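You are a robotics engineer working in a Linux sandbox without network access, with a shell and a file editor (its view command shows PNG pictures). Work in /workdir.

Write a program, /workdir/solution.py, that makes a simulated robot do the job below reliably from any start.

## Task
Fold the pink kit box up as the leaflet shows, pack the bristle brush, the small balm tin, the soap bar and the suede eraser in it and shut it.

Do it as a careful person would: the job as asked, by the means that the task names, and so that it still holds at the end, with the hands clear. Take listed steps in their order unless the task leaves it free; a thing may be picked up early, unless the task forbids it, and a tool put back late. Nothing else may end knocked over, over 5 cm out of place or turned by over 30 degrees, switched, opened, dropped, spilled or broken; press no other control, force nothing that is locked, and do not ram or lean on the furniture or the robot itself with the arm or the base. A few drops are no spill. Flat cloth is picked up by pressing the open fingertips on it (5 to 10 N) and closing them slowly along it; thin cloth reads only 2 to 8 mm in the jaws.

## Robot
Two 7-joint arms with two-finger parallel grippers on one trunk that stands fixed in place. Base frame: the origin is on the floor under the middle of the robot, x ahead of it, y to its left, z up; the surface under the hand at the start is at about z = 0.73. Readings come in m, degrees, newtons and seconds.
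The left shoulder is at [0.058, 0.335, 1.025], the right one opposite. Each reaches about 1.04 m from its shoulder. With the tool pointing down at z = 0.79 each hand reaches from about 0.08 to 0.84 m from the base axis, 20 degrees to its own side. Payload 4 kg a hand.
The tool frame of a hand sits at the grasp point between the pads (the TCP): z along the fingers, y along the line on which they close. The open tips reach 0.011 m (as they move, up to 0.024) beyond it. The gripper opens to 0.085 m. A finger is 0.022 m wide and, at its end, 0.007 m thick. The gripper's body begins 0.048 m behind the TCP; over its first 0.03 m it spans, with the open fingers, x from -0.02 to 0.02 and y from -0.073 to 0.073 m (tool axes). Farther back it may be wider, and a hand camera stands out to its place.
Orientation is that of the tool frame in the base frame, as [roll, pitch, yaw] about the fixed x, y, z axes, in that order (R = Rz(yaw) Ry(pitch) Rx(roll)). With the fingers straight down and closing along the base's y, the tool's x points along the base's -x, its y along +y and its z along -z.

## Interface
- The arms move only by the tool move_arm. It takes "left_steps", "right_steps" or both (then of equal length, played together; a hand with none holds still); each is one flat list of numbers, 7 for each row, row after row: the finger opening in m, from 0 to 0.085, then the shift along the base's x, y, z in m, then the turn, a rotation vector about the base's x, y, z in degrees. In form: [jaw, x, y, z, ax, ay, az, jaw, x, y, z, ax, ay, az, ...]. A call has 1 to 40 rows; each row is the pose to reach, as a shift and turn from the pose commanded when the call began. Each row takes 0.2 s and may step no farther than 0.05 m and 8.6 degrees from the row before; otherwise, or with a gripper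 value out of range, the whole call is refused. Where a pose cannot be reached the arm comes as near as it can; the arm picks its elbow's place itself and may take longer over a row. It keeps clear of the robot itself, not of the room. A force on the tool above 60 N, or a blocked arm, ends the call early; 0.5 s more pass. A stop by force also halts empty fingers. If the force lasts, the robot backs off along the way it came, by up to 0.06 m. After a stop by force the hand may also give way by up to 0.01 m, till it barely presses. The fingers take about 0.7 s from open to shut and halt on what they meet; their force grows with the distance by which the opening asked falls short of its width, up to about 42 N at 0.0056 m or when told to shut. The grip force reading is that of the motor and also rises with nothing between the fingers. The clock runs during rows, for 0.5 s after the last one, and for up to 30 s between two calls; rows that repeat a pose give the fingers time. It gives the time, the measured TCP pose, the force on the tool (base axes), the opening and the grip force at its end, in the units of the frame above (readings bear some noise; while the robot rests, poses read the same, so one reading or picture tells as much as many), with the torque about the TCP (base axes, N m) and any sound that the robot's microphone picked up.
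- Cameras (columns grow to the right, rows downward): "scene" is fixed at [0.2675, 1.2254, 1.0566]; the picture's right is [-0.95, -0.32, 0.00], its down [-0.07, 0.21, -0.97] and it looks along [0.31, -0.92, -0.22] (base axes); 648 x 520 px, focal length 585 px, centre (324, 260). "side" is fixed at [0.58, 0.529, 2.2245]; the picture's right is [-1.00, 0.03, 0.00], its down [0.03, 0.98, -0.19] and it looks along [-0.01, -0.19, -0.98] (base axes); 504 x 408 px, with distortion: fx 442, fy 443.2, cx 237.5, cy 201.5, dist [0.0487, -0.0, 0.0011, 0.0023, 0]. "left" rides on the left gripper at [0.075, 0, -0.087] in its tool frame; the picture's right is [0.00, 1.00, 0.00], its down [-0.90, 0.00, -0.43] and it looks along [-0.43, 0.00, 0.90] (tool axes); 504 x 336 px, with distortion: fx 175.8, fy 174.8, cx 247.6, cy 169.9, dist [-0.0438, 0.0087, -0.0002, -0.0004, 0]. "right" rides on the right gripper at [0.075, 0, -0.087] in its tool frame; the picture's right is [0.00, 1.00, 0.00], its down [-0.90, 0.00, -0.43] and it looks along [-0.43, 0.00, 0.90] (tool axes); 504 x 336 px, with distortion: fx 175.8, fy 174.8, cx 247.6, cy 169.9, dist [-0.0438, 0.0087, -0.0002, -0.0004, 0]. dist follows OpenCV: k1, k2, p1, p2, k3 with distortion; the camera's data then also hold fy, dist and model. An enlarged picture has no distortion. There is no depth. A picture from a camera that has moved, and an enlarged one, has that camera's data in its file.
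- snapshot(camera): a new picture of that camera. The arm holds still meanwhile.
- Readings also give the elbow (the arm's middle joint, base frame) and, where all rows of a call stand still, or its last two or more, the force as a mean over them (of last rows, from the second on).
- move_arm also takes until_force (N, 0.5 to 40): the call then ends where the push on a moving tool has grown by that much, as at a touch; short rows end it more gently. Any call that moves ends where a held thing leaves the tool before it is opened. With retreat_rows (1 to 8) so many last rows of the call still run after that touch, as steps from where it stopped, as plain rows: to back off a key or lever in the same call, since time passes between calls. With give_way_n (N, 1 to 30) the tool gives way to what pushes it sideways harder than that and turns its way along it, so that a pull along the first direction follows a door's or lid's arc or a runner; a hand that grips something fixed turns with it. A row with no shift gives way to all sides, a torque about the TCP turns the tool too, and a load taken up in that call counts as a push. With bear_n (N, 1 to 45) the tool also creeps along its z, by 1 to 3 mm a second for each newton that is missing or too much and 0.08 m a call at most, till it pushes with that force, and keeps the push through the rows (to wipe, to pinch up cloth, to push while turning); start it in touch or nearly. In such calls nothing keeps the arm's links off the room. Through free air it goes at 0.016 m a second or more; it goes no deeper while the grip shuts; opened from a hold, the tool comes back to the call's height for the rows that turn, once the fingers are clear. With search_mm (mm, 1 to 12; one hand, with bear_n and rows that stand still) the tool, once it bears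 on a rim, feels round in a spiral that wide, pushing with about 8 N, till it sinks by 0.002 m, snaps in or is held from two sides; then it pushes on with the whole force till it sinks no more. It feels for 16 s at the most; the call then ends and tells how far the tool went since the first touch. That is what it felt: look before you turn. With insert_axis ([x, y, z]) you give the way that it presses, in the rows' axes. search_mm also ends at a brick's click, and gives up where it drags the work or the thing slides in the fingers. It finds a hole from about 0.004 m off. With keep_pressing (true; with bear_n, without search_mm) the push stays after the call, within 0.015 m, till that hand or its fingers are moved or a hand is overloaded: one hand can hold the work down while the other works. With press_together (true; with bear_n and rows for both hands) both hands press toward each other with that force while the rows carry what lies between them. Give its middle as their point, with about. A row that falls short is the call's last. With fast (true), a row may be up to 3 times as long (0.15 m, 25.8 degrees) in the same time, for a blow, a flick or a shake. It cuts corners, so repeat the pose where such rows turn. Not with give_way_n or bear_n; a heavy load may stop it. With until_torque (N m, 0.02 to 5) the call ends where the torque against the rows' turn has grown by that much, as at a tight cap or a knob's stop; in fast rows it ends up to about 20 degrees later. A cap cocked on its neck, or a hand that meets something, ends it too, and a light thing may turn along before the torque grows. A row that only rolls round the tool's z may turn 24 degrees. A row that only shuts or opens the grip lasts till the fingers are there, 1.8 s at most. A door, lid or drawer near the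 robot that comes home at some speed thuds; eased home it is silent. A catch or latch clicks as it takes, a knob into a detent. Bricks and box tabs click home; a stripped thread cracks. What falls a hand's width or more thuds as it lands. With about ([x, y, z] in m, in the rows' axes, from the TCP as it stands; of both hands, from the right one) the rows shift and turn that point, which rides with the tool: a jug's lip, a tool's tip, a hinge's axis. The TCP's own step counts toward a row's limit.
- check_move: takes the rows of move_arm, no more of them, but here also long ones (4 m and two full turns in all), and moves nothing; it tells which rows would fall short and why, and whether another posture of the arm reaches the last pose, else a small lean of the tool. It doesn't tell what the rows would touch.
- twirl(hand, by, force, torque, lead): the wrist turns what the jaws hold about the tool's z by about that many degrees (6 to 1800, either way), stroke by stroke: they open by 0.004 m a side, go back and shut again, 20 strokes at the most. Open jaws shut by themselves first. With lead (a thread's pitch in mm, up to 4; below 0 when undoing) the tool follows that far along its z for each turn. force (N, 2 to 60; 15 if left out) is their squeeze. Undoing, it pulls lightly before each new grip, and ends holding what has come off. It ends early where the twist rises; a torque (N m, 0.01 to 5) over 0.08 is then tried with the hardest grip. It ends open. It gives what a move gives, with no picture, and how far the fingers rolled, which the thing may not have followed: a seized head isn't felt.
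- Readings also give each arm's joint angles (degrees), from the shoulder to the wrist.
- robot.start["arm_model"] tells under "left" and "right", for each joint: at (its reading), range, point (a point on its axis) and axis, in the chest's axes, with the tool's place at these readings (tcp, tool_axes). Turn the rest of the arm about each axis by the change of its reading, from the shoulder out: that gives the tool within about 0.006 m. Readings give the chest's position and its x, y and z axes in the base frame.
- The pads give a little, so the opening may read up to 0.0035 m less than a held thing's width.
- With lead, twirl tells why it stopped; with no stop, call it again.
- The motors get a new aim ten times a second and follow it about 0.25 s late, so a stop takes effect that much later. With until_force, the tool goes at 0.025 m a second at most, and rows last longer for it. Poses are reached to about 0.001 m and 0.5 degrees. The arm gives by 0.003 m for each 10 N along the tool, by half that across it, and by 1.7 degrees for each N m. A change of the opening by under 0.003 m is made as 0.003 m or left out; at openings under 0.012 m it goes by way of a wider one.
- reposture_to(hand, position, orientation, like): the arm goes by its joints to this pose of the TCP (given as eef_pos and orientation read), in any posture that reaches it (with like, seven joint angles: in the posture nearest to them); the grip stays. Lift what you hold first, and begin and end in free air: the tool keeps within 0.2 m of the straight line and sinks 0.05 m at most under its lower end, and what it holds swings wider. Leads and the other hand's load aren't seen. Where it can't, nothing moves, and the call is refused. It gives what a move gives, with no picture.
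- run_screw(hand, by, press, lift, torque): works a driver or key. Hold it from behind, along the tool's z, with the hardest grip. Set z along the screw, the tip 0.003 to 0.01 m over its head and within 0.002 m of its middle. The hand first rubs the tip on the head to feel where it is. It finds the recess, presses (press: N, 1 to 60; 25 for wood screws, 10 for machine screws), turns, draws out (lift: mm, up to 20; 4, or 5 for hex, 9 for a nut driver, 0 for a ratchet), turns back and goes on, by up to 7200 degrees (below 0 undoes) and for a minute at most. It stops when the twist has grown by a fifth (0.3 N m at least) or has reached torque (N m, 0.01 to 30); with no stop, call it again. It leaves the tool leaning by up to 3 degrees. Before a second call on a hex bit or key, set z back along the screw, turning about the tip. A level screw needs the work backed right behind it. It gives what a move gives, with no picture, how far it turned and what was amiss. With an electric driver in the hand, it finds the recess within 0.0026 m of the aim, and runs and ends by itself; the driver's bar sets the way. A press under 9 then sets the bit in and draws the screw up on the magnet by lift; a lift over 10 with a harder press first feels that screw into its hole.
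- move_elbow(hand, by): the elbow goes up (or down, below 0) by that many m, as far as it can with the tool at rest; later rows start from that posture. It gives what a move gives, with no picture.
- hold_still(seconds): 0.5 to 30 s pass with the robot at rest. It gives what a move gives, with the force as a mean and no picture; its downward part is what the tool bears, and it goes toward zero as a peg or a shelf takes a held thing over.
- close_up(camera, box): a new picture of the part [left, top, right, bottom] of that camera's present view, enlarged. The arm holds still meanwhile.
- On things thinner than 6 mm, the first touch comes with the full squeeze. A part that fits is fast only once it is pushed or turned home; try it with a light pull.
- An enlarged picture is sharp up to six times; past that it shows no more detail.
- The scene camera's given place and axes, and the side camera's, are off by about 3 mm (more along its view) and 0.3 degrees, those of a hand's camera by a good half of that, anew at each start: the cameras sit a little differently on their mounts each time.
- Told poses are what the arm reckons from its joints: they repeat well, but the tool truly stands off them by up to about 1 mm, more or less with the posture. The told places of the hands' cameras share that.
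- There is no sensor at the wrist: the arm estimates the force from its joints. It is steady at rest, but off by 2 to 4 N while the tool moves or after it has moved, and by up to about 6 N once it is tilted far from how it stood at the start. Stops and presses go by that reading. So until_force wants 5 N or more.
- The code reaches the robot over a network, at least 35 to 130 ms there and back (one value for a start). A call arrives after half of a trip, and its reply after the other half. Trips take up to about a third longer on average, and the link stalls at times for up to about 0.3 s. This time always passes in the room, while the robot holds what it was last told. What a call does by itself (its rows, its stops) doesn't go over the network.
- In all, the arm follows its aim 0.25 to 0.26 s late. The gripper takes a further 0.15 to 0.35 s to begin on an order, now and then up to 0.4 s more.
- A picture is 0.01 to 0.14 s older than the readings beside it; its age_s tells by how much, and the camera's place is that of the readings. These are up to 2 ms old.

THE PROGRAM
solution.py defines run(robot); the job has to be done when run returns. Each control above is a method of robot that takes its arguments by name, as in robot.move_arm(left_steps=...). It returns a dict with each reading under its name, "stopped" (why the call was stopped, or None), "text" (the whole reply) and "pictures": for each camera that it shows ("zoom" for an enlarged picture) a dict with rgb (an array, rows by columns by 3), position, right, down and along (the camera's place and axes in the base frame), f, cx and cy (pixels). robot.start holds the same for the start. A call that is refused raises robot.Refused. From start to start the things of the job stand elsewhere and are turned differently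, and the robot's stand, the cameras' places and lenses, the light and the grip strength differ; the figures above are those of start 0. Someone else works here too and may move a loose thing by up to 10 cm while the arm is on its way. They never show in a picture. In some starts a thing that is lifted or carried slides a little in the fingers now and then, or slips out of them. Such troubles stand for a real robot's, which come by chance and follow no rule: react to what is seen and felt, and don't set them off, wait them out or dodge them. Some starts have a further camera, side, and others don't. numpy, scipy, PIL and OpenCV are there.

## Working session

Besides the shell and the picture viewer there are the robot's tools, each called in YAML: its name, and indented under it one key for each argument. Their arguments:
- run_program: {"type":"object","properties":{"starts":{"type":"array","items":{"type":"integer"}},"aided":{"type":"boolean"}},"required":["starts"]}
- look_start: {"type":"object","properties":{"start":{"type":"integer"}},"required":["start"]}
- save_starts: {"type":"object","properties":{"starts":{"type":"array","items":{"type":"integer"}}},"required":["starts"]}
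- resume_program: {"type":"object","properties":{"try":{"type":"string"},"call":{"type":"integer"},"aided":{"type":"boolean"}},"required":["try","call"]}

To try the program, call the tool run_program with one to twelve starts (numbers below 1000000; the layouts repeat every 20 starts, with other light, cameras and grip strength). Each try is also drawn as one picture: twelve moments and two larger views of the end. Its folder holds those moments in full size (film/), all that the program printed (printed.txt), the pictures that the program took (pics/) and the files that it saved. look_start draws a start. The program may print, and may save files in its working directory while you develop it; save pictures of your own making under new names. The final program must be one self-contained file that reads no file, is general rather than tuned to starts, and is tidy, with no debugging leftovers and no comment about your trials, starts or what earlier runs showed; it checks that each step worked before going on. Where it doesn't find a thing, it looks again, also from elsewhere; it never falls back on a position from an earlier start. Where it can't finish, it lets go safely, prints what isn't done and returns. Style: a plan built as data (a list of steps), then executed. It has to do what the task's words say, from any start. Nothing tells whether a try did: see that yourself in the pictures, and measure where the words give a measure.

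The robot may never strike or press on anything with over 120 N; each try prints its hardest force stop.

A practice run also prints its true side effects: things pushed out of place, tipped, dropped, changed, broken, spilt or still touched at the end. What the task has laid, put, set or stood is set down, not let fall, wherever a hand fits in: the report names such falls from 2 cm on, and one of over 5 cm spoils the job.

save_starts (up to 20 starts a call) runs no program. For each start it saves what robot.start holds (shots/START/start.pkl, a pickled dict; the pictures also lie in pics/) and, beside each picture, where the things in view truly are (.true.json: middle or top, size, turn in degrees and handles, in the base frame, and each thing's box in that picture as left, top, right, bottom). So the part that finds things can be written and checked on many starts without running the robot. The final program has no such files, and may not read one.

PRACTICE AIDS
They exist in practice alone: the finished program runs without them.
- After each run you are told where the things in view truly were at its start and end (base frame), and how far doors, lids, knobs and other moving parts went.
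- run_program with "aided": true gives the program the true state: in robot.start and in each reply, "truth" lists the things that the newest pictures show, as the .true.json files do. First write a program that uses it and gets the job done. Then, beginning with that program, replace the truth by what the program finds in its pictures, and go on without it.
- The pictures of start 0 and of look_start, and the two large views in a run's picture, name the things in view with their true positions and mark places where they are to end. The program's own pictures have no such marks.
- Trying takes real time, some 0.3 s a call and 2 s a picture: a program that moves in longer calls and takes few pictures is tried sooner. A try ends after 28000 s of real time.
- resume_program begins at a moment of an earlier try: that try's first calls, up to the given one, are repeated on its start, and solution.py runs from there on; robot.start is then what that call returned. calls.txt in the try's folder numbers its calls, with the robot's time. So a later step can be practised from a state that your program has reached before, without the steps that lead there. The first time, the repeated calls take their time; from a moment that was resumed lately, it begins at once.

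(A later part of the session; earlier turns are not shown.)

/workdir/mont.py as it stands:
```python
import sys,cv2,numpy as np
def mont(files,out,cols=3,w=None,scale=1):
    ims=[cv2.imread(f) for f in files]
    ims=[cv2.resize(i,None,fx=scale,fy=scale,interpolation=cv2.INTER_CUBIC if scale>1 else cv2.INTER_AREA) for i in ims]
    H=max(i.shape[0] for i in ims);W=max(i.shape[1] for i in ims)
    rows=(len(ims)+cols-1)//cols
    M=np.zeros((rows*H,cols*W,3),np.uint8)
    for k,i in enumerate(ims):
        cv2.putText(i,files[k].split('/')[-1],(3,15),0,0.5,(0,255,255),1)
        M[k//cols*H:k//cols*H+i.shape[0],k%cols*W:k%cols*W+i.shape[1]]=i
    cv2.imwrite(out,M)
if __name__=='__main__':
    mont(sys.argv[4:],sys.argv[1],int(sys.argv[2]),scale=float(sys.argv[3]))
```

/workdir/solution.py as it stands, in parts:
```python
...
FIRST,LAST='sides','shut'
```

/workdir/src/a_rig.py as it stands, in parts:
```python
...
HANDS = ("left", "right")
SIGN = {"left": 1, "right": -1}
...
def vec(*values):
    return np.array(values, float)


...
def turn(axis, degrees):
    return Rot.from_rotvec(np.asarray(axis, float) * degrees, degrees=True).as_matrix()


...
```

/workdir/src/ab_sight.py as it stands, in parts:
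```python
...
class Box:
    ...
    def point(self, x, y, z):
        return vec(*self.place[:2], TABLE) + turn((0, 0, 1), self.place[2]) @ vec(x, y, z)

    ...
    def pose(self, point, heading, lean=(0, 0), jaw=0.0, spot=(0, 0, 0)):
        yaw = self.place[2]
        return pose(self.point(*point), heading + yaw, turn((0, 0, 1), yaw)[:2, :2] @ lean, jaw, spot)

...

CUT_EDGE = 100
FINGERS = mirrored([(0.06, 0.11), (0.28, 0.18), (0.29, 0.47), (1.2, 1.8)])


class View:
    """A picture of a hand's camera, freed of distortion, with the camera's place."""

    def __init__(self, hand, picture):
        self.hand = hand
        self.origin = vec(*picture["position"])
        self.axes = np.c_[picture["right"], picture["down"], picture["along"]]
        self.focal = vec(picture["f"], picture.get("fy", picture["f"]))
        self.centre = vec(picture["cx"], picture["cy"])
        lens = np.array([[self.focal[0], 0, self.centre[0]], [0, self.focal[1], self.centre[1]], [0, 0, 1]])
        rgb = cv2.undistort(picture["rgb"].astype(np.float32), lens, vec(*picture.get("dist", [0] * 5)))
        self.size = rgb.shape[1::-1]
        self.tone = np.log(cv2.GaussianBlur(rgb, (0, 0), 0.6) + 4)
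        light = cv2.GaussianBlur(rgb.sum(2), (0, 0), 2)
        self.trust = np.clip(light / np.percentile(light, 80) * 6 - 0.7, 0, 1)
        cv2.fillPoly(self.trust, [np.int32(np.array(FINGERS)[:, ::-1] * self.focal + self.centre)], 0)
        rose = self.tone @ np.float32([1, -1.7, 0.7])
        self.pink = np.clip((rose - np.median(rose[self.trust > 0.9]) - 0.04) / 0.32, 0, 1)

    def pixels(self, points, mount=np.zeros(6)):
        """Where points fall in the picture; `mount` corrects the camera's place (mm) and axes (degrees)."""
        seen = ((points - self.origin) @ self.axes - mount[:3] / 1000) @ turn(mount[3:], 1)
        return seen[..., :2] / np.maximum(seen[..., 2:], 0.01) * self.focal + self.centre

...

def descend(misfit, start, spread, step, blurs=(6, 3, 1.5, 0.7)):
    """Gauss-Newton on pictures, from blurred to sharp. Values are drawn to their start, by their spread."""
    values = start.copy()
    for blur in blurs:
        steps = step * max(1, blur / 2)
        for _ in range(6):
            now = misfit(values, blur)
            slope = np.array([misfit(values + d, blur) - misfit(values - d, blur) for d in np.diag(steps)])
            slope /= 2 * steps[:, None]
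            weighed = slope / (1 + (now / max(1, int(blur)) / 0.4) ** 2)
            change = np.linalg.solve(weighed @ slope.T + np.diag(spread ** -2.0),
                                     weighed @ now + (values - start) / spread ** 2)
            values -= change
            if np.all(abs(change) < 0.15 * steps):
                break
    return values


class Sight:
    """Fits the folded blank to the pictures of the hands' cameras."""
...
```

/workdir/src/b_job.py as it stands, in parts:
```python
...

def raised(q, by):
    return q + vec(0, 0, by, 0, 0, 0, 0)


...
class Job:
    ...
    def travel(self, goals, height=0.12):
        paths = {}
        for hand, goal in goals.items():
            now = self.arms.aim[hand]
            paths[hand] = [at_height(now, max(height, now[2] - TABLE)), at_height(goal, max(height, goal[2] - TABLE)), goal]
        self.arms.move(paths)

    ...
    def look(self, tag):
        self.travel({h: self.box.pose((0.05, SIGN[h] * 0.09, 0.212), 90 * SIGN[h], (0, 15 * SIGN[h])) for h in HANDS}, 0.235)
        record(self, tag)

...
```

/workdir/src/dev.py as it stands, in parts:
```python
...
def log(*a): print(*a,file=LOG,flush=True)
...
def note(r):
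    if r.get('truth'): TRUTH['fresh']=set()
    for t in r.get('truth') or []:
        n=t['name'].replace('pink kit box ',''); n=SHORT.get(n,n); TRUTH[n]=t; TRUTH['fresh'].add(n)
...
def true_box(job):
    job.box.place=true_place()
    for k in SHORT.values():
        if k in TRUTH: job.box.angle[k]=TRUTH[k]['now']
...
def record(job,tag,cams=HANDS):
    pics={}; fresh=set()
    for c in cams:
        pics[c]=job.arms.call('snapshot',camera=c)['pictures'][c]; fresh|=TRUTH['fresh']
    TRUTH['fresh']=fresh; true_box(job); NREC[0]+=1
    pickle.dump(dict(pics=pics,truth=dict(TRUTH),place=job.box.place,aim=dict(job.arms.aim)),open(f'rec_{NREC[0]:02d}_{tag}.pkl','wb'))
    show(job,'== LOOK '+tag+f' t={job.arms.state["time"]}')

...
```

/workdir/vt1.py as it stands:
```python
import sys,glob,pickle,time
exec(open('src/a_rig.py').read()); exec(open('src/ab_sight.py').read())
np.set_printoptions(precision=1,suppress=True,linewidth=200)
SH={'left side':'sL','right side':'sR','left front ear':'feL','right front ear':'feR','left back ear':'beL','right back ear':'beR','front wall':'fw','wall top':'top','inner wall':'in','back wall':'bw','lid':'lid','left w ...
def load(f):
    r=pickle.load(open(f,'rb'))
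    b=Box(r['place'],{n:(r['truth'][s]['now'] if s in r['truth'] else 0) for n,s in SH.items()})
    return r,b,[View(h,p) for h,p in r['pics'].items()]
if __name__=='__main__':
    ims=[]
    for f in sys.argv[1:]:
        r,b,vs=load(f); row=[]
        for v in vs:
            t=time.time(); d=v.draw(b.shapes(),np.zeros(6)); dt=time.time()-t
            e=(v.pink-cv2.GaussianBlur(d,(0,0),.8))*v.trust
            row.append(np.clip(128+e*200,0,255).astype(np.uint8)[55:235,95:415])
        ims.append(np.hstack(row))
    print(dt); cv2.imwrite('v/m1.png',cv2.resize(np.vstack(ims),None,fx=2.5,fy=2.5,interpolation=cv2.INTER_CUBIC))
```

View /workdir/v/m1.png

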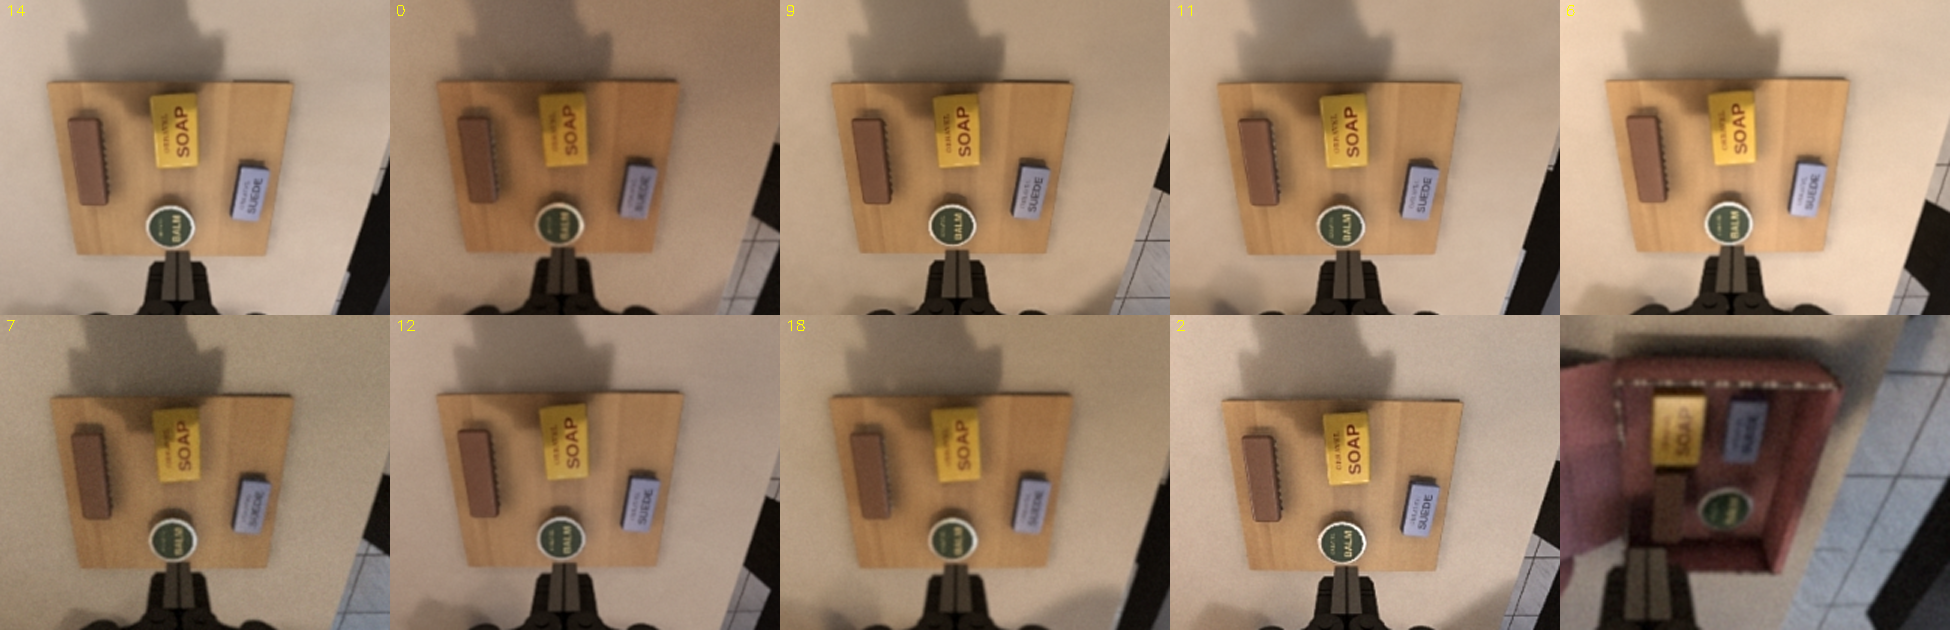

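```bash
cd /workdir && cat > vt4.py <<'E'
from vt1 import *
np.set_printoptions(precision=2)
G=['bristle brush','small balm tin','soap bar','suede eraser','goods board']
D={}
for f in sorted(glob.glob('runs/0[45]*/rec_*_goods.pkl')+glob.glob('runs/0[45]*/rec_*_packed.pkl')):
    r,b,vs=load(f)
    for v in vs:
        ch=np.dstack([v.tone[...,0]-v.tone[...,1],v.tone[...,2]-v.tone[...,1],v.tone[...,1]])
        ref=np.median(ch[v.trust>.9],0)
        for g in G+['box']:
            if g=='box':
                if 'goods' in f: continue
                P=np.array([b.point(x,y,.003) for x in (-.055,0,.055) for y in (-.005,0)])
            else:
                t=r['truth'][g]; 
                if g=='goods board' and 'goods' not in f: continue
                if 'packed' in f and np.linalg.norm(np.array(t['centre'][:2])-b.place[:2])>.1: continue
                X,Y=np.meshgrid(np.linspace(-.3,.3,9)*t['size'][0],np.linspace(-.3,.3,7)*t['size'][1])
                if g=='goods board': X,Y=np.meshgrid(np.linspace(.06,.08,3),np.linspace(-.1,.1,7))
                P=np.c_[X.ravel(),Y.ravel(),0*X.ravel()]@turn((0,0,1),t['yaw']).T+(*t['centre'][:2],t['foot_top_z'][1])
            uv=np.round(v.pixels(P)).astype(int)
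            c=ch[uv[:,1],uv[:,0]]-ref
            D.setdefault((g,'board' if 'goods' in f else 'in box '+v.hand),[]).append(np.median(c,0))
for k,v in sorted(D.items()):
    v=np.array(v); print(k,len(v),np.median(v,0),v.min(0),v.max(0),'rose',np.round([(v[:,0]+.7*v[:,1]).min(),(v[:,0]+.7*v[:,1]).max()],2))
E
python3 vt4.py
```

```text
('box', 'in box left') 13 [ 0.36 -0.01 -0.73] [ 0.34 -0.06 -0.94] [ 0.4   0.04 -0.51] rose [0.34 0.37]
('box', 'in box right') 13 [ 0.37  0.02 -0.67] [ 0.33 -0.02 -0.83] [ 0.38  0.08 -0.47] rose [0.35 0.4 ]
('bristle brush', 'board') 13 [ 0.24 -0.13 -0.6 ] [ 0.22 -0.15 -0.62] [ 0.25 -0.1  -0.58] rose [0.14 0.16]
('bristle brush', 'in box left') 12 [ 0.28 -0.22 -0.88] [ 0.26 -0.24 -0.99] [ 0.3  -0.18 -0.83] rose [0.12 0.14]
('bristle brush', 'in box right') 12 [ 0.27 -0.16 -0.82] [ 0.25 -0.18 -0.89] [ 0.3  -0.12 -0.76] rose [0.15 0.18]
('goods board', 'board') 13 [ 0.15 -0.25 -0.2 ] [ 0.14 -0.27 -0.26] [ 0.18 -0.24 -0.16] rose [-0.04  0.  ]
('small balm tin', 'board') 13 [-0.14 -0.12 -0.65] [-0.17 -0.16 -0.73] [-0.1  -0.09 -0.58] rose [-0.25 -0.2 ]
('small balm tin', 'in box left') 12 [-0.23 -0.27 -0.94] [-0.26 -0.29 -1.21] [-0.19 -0.21 -0.66] rose [-0.46 -0.35]
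('small balm tin', 'in box right') 12 [-0.17 -0.19 -0.72] [-0.22 -0.22 -0.98] [-0.12 -0.14 -0.52] rose [-0.37 -0.25]
('soap bar', 'board') 13 [ 0.17 -0.65 -0.15] [ 0.15 -0.72 -0.23] [ 0.21 -0.57 -0.06] rose [-0.31 -0.25]
('soap bar', 'in box left') 11 [ 0.19 -0.75 -0.1 ] [ 0.15 -0.84 -0.32] [ 0.24 -0.67  0.12] rose [-0.37 -0.3 ]
('soap bar', 'in box right') 11 [ 0.16 -0.53  0.05] [ 0.11 -0.79 -0.22] [ 0.21 -0.41  0.26] rose [-0.34 -0.16]
('suede eraser', 'board') 13 [-0.09  0.27 -0.11] [-0.12  0.24 -0.18] [-0.08  0.28 -0.06] rose [0.07 0.12]
('suede eraser', 'in box left') 13 [-0.09  0.24 -0.41] [-0.15  0.2  -0.61] [-0.07  0.31 -0.05] rose [0.05 0.1 ]
('suede eraser', 'in box right') 13 [-0.11  0.29 -0.43] [-0.12  0.24 -0.54] [-0.09  0.33  0.02] rose [0.07 0.11]
```

```bash
cd /workdir && ls runs/050_start2/film; sed -n 205,222p runs/050_start2/calls.txt | cut -c1-110; python3 mont.py v/m1.png 3 0.8 $(ls runs/050_start2/film/* | sed -n '9,11p')
```

```text
00_0s.png
01_26s.png
02_49s.png
03_75s.png
04_101s.png
05_132s.png
06_161s.png
07_201s.png
08_252s.png
09_317s.png
10_393s.png
11_488s.png
205 359.0 s move_arm
206 361.0 s move_arm
207 364.8 s move_arm
208 366.2 s move_arm
209 368.3 s move_arm
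210 372.9 s move_arm
211 374.6 s move_arm
212 378.0 s move_arm
213 379.6 s move_arm
214 381.7 s move_arm
215 386.3 s move_arm
216 388.9 s move_arm
217 389.7 s move_arm
218 392.7 s move_arm
219 393.9 s move_arm
220 396.1 s move_arm
221 399.7 s move_arm
222 401.7 s move_arm
```

View /workdir/v/m1.png

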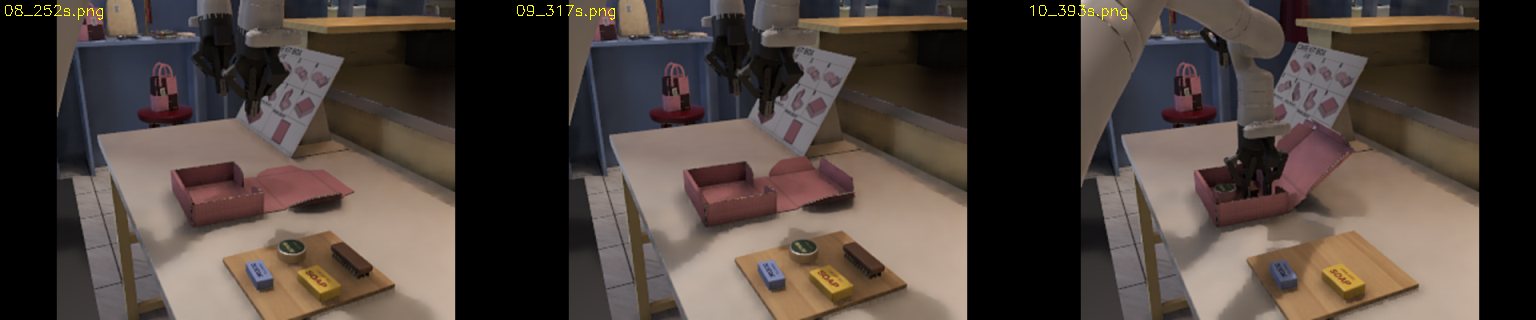

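```bash
cd /workdir && python3 - <<'E'
s=open('src/ab_sight.py').read()
s=s.replace('''        self.tone = np.log(cv2.GaussianBlur(rgb, (0, 0), 0.6) + 4)
''','')
s=s.replace('''        rose = self.tone @ np.float32([1, -1.7, 0.7])
        self.pink = np.clip((rose - np.median(rose[self.trust > 0.9]) - 0.04) / 0.32, 0, 1)
''','''        colour = np.log(cv2.GaussianBlur(rgb, (0, 0), 0.6) + 4) @ COLOUR_AXES.T
        self.colour = colour - np.median(colour[self.trust > 0.9], axis=0)
        self.pink = np.clip((self.colour[..., 0] - 0.04) / 0.32, 0, 1)
''')
s=s.replace('''CUT_EDGE = 100
''','''CUT_EDGE = 100
COLOUR_AXES = np.float32([(1, -1.7, 0.7), (0.5, 0.5, -1), (0, 1, 0)])    # pinkness, warmth, lightness of log RGB
COLOUR_SPREAD = np.float32([0.05, 0.09, 0.25])
COLOURS = {"table": (0, 0, -0.1), "shade": (0, 0.03, -0.6), "board": (-0.02, 0.33, -0.25), "card": (0.37, 0.18, -0.7),
           "bristle brush": (0.15, 0.29, -0.7), "small balm tin": (-0.26, 0.08, -0.7),
           "soap bar": (-0.28, 0.7, -0.15), "suede eraser": (0.09, -0.31, -0.25)}    # as against the table
GOODS = {"bristle brush": (0.082, 0.028, 0.021), "small balm tin": (0.05, 0.05, 0.018),
         "soap bar": (0.062, 0.04, 0.018), "suede eraser": (0.054, 0.028, 0.017)}
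''')
s=s.replace('''

def descend(''','''
    def blobs(self, image, middle, radius, mount):
        """Outlines (base x, y) of the patches where an image of this view is high, on the level of `middle`."""
        span = np.arange(-radius, radius, 0.001)
        grid = np.dstack([*np.meshgrid(span, span), np.zeros((len(span),) * 2)]) + middle
        plan = cv2.remap(image * self.trust, self.pixels(grid, mount).astype(np.float32), None, cv2.INTER_LINEAR)
        mask = np.uint8(plan > 0.5)
        for operation, size in ((cv2.MORPH_CLOSE, 5), (cv2.MORPH_OPEN, 7)):
            mask = cv2.morphologyEx(mask, operation, cv2.getStructuringElement(cv2.MORPH_ELLIPSE, (size, size)))
        outlines = cv2.findContours(mask, cv2.RETR_EXTERNAL, cv2.CHAIN_APPROX_NONE)[0]
        return [np.float32(grid[outline[:, 0, 1], outline[:, 0, 0], :2]) for outline in outlines]

    def likeness(self, name):
        """For each pixel, how likely it shows this thing."""
        gaps = {kind: np.sum(((self.colour - colour) / COLOUR_SPREAD) ** 2, axis=2) for kind, colour in COLOURS.items()}
        odds = {kind: np.exp(-gap / 2) for kind, gap in gaps.items()}
        return np.float32(odds[name] / (sum(odds.values()) + np.exp(-12)))


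def descend(''')
s+='''
    def find(self, view, name, middle, radius):
        """(x, y, yaw) of a good that stands on the level of `middle` and within `radius` of it, or None."""
        length, width, height = GOODS[name]
        best, least = None, 0.45
        for outline in view.blobs(view.likeness(name), middle + (0, 0, height), radius, self.mount[view.hand]):
            centre, sides, yaw = cv2.minAreaRect(outline * 1000)
            fault = abs(np.log((max(sides) + 2) / 1000 / length)) + abs(np.log((min(sides) + 2) / 1000 / width))
            if fault < least:
                best, least = vec(*vec(*centre) / 1000, yaw + 90 * (sides[1] > sides[0])), fault
                self.last = sides, fault
        return best
'''
open('src/ab_sight.py','w').write(s)
E
cat > vt4.py <<'E'
from vt1 import *
S=Sight(); ims=[]
for f in sorted(glob.glob('runs/0[45]*/rec_*_goods.pkl'))[-9:]+sorted(glob.glob('runs/05*/rec_*_packed.pkl')):
    r,b,vs=load(f)
    for v in vs:
        o=f[5:16]+v.hand[0]; vis=np.zeros((*v.pink.shape,3))
        for g,c in zip(GOODS,((255,0,0),(0,255,0),(255,255,0),(80,80,255))):
            t=r['truth'][g]; p=S.find(v,g,vec(*t['centre'][:2],t['foot_top_z'][0])+(.03,.02,0),.2)
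            vis+=v.likeness(g)[...,None]*v.trust[...,None]*c
            o+=' | '+('none' if p is None else '%4.1f %4.1f %3.0f %2.0fx%2.0f'%(*((p[:2]-t['centre'][:2])*1000),(p[2]-t['yaw']+90)%180-90,max(S.last[0]),min(S.last[0])))
        print(o); ims.append(vis[20:240,120:400])
ims=ims[:4]+ims[-8:]
cv2.imwrite('v/m1.png',np.vstack([np.hstack(ims[i:i+6]) for i in (0,6)])[:,:,::-1])
E
python3 vt4.py
```

```text
047_start6/r | -0.5 -4.5   0 81x29 |  3.0 -4.0   0 38x38 |  3.1 -3.7   1 62x41 |  4.6 -4.9  -0 55x29
047_start7/r | -3.9 -4.0  -1 82x30 | none | -0.6 -2.6  -0 62x41 |  0.9 -3.3   1 54x29
048_start11r | -1.5 -1.0   0 80x29 | none |  1.0 -0.5   1 64x42 |  1.5 -1.0   0 54x29
048_start6/r | -0.5 -5.0   0 80x29 | none |  3.3 -3.8   1 62x41 |  4.9 -5.4   0 54x29
050_start12r | -0.8 -3.5   1 81x30 | none |  1.9 -3.3   2 63x41 |  2.9 -3.6   1 55x29
050_start18r | -2.0 -2.5   0 81x28 | none |  0.3 -2.0   1 64x42 |  0.4 -3.0   0 55x30
050_start2/r | -1.5 -0.5   0 83x29 | none |  1.2  0.5   1 62x41 |  3.0 -0.2   0 55x30
050_start7/r | -4.8 -4.9  -1 84x31 | none | -0.8 -2.3   2 63x41 |  0.9 -3.4   1 55x29
050_start9/r | -3.5 -2.5   0 79x29 | none | -0.0 -0.9  -0 63x41 |  1.5 -2.2   0 53x29
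050_start12l |  1.1  2.6   0 81x28 |  0.7 -0.2 -72 42x41 |  1.1  3.4  -0 68x40 |  1.8  3.0  -0 60x30
050_start12r |  1.7 -6.2  -1 79x27 | none |  1.4  7.2  -4 43x40 |  2.5 -4.0   2 54x31
050_start18l |  1.9  2.6  -1 81x32 |  0.8  0.8 -42 42x41 |  1.7  4.8   1 66x43 |  2.0  1.5   3 57x30
050_start18r | -0.4 -7.1   0 77x29 | none | -0.8 -2.5   1 64x42 |  0.2 -3.7  -1 55x30
050_start2/l |  1.0  0.0   2 84x30 |  1.0 -2.0 -88 42x40 | none |  1.2 -1.1   1 56x31
050_start2/r |  3.1 -4.1  -0 74x27 |  3.3  1.2 -43 39x38 | none |  4.0  1.0   3 54x30
050_start7/l |  2.0  5.0   0 80x30 |  0.8  2.4 -80 41x39 |  1.0  5.5   0 67x42 |  1.5  4.5   0 57x29
050_start7/r |  0.0 -6.0   0 76x28 |  0.3 -2.2 -34 39x37 |  0.0 10.5   0 39x38 |  1.0 -2.0   0 54x30
050_start9/l |  1.1  3.5  -1 81x29 |  1.0  1.5   0 41x40 | -0.5  6.0   0 66x39 |  1.0  6.0   0 62x30
050_start9/r |  1.0 -6.0   0 78x26 |  0.5 -1.5   9 39x39 |  0.0  7.0   0 44x38 |  1.0 -1.0   0 52x30[ WARN:0@8.428] global loadsave.cpp:1063 imwrite_ Unsupported depth image for selected encoder is fallbacked to CV_8U.
```

View /workdir/v/m1.png

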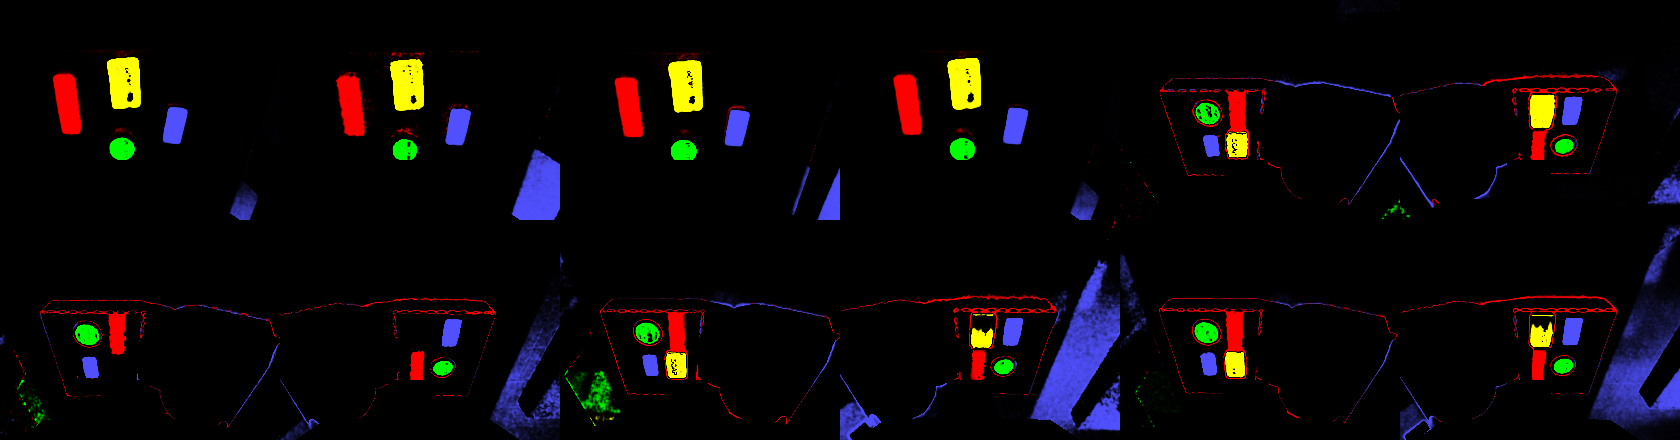

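```bash
cd /workdir && python3 - <<'E'
s=open('src/b_job.py').read()
a=s.index('def raised(')
open('src/b_job.py','w').write('\n\n# ---------------------------------------------------------------- the work\n\n'+s[a:])
E
cat > mk.sh <<'E'
#!/bin/bash
# usage: mk.sh FIRST LAST [main file]
( cat src/a_rig.py src/ab_sight.py src/b_job.py src/dev.py ${3:-e1.py}; echo "FIRST,LAST='${1:-sides}','${2:-shut}'" ) > solution.py; python3 -m py_compile solution.py
E
cat > e2.py <<'E'
def run(robot):
    note(robot.start); job=Job(robot); true_box(job); a=job.arms
    log({h:a.aim[h] for h in HANDS})
    wind={h:180*np.sign(a.aim[h][3]) for h in HANDS}
    job.travel({h:job.box.pose((0.0,SIGN[h]*0.085,0.2),wind[h]) for h in HANDS},0.22); record(job,'B')
    job.look('A')
    job.travel({h:job.box.pose((0.05,SIGN[h]*0.09,0.2),0) for h in HANDS},0.22); record(job,'D')
    job.travel({'left':job.box.pose((0.05,-0.02,0.2),-90),'right':job.box.pose((-0.05,-0.3,0.2),-90)},0.22); record(job,'C',('left',))
E
./mk.sh a b e2.py
```

```text
(no output)
```

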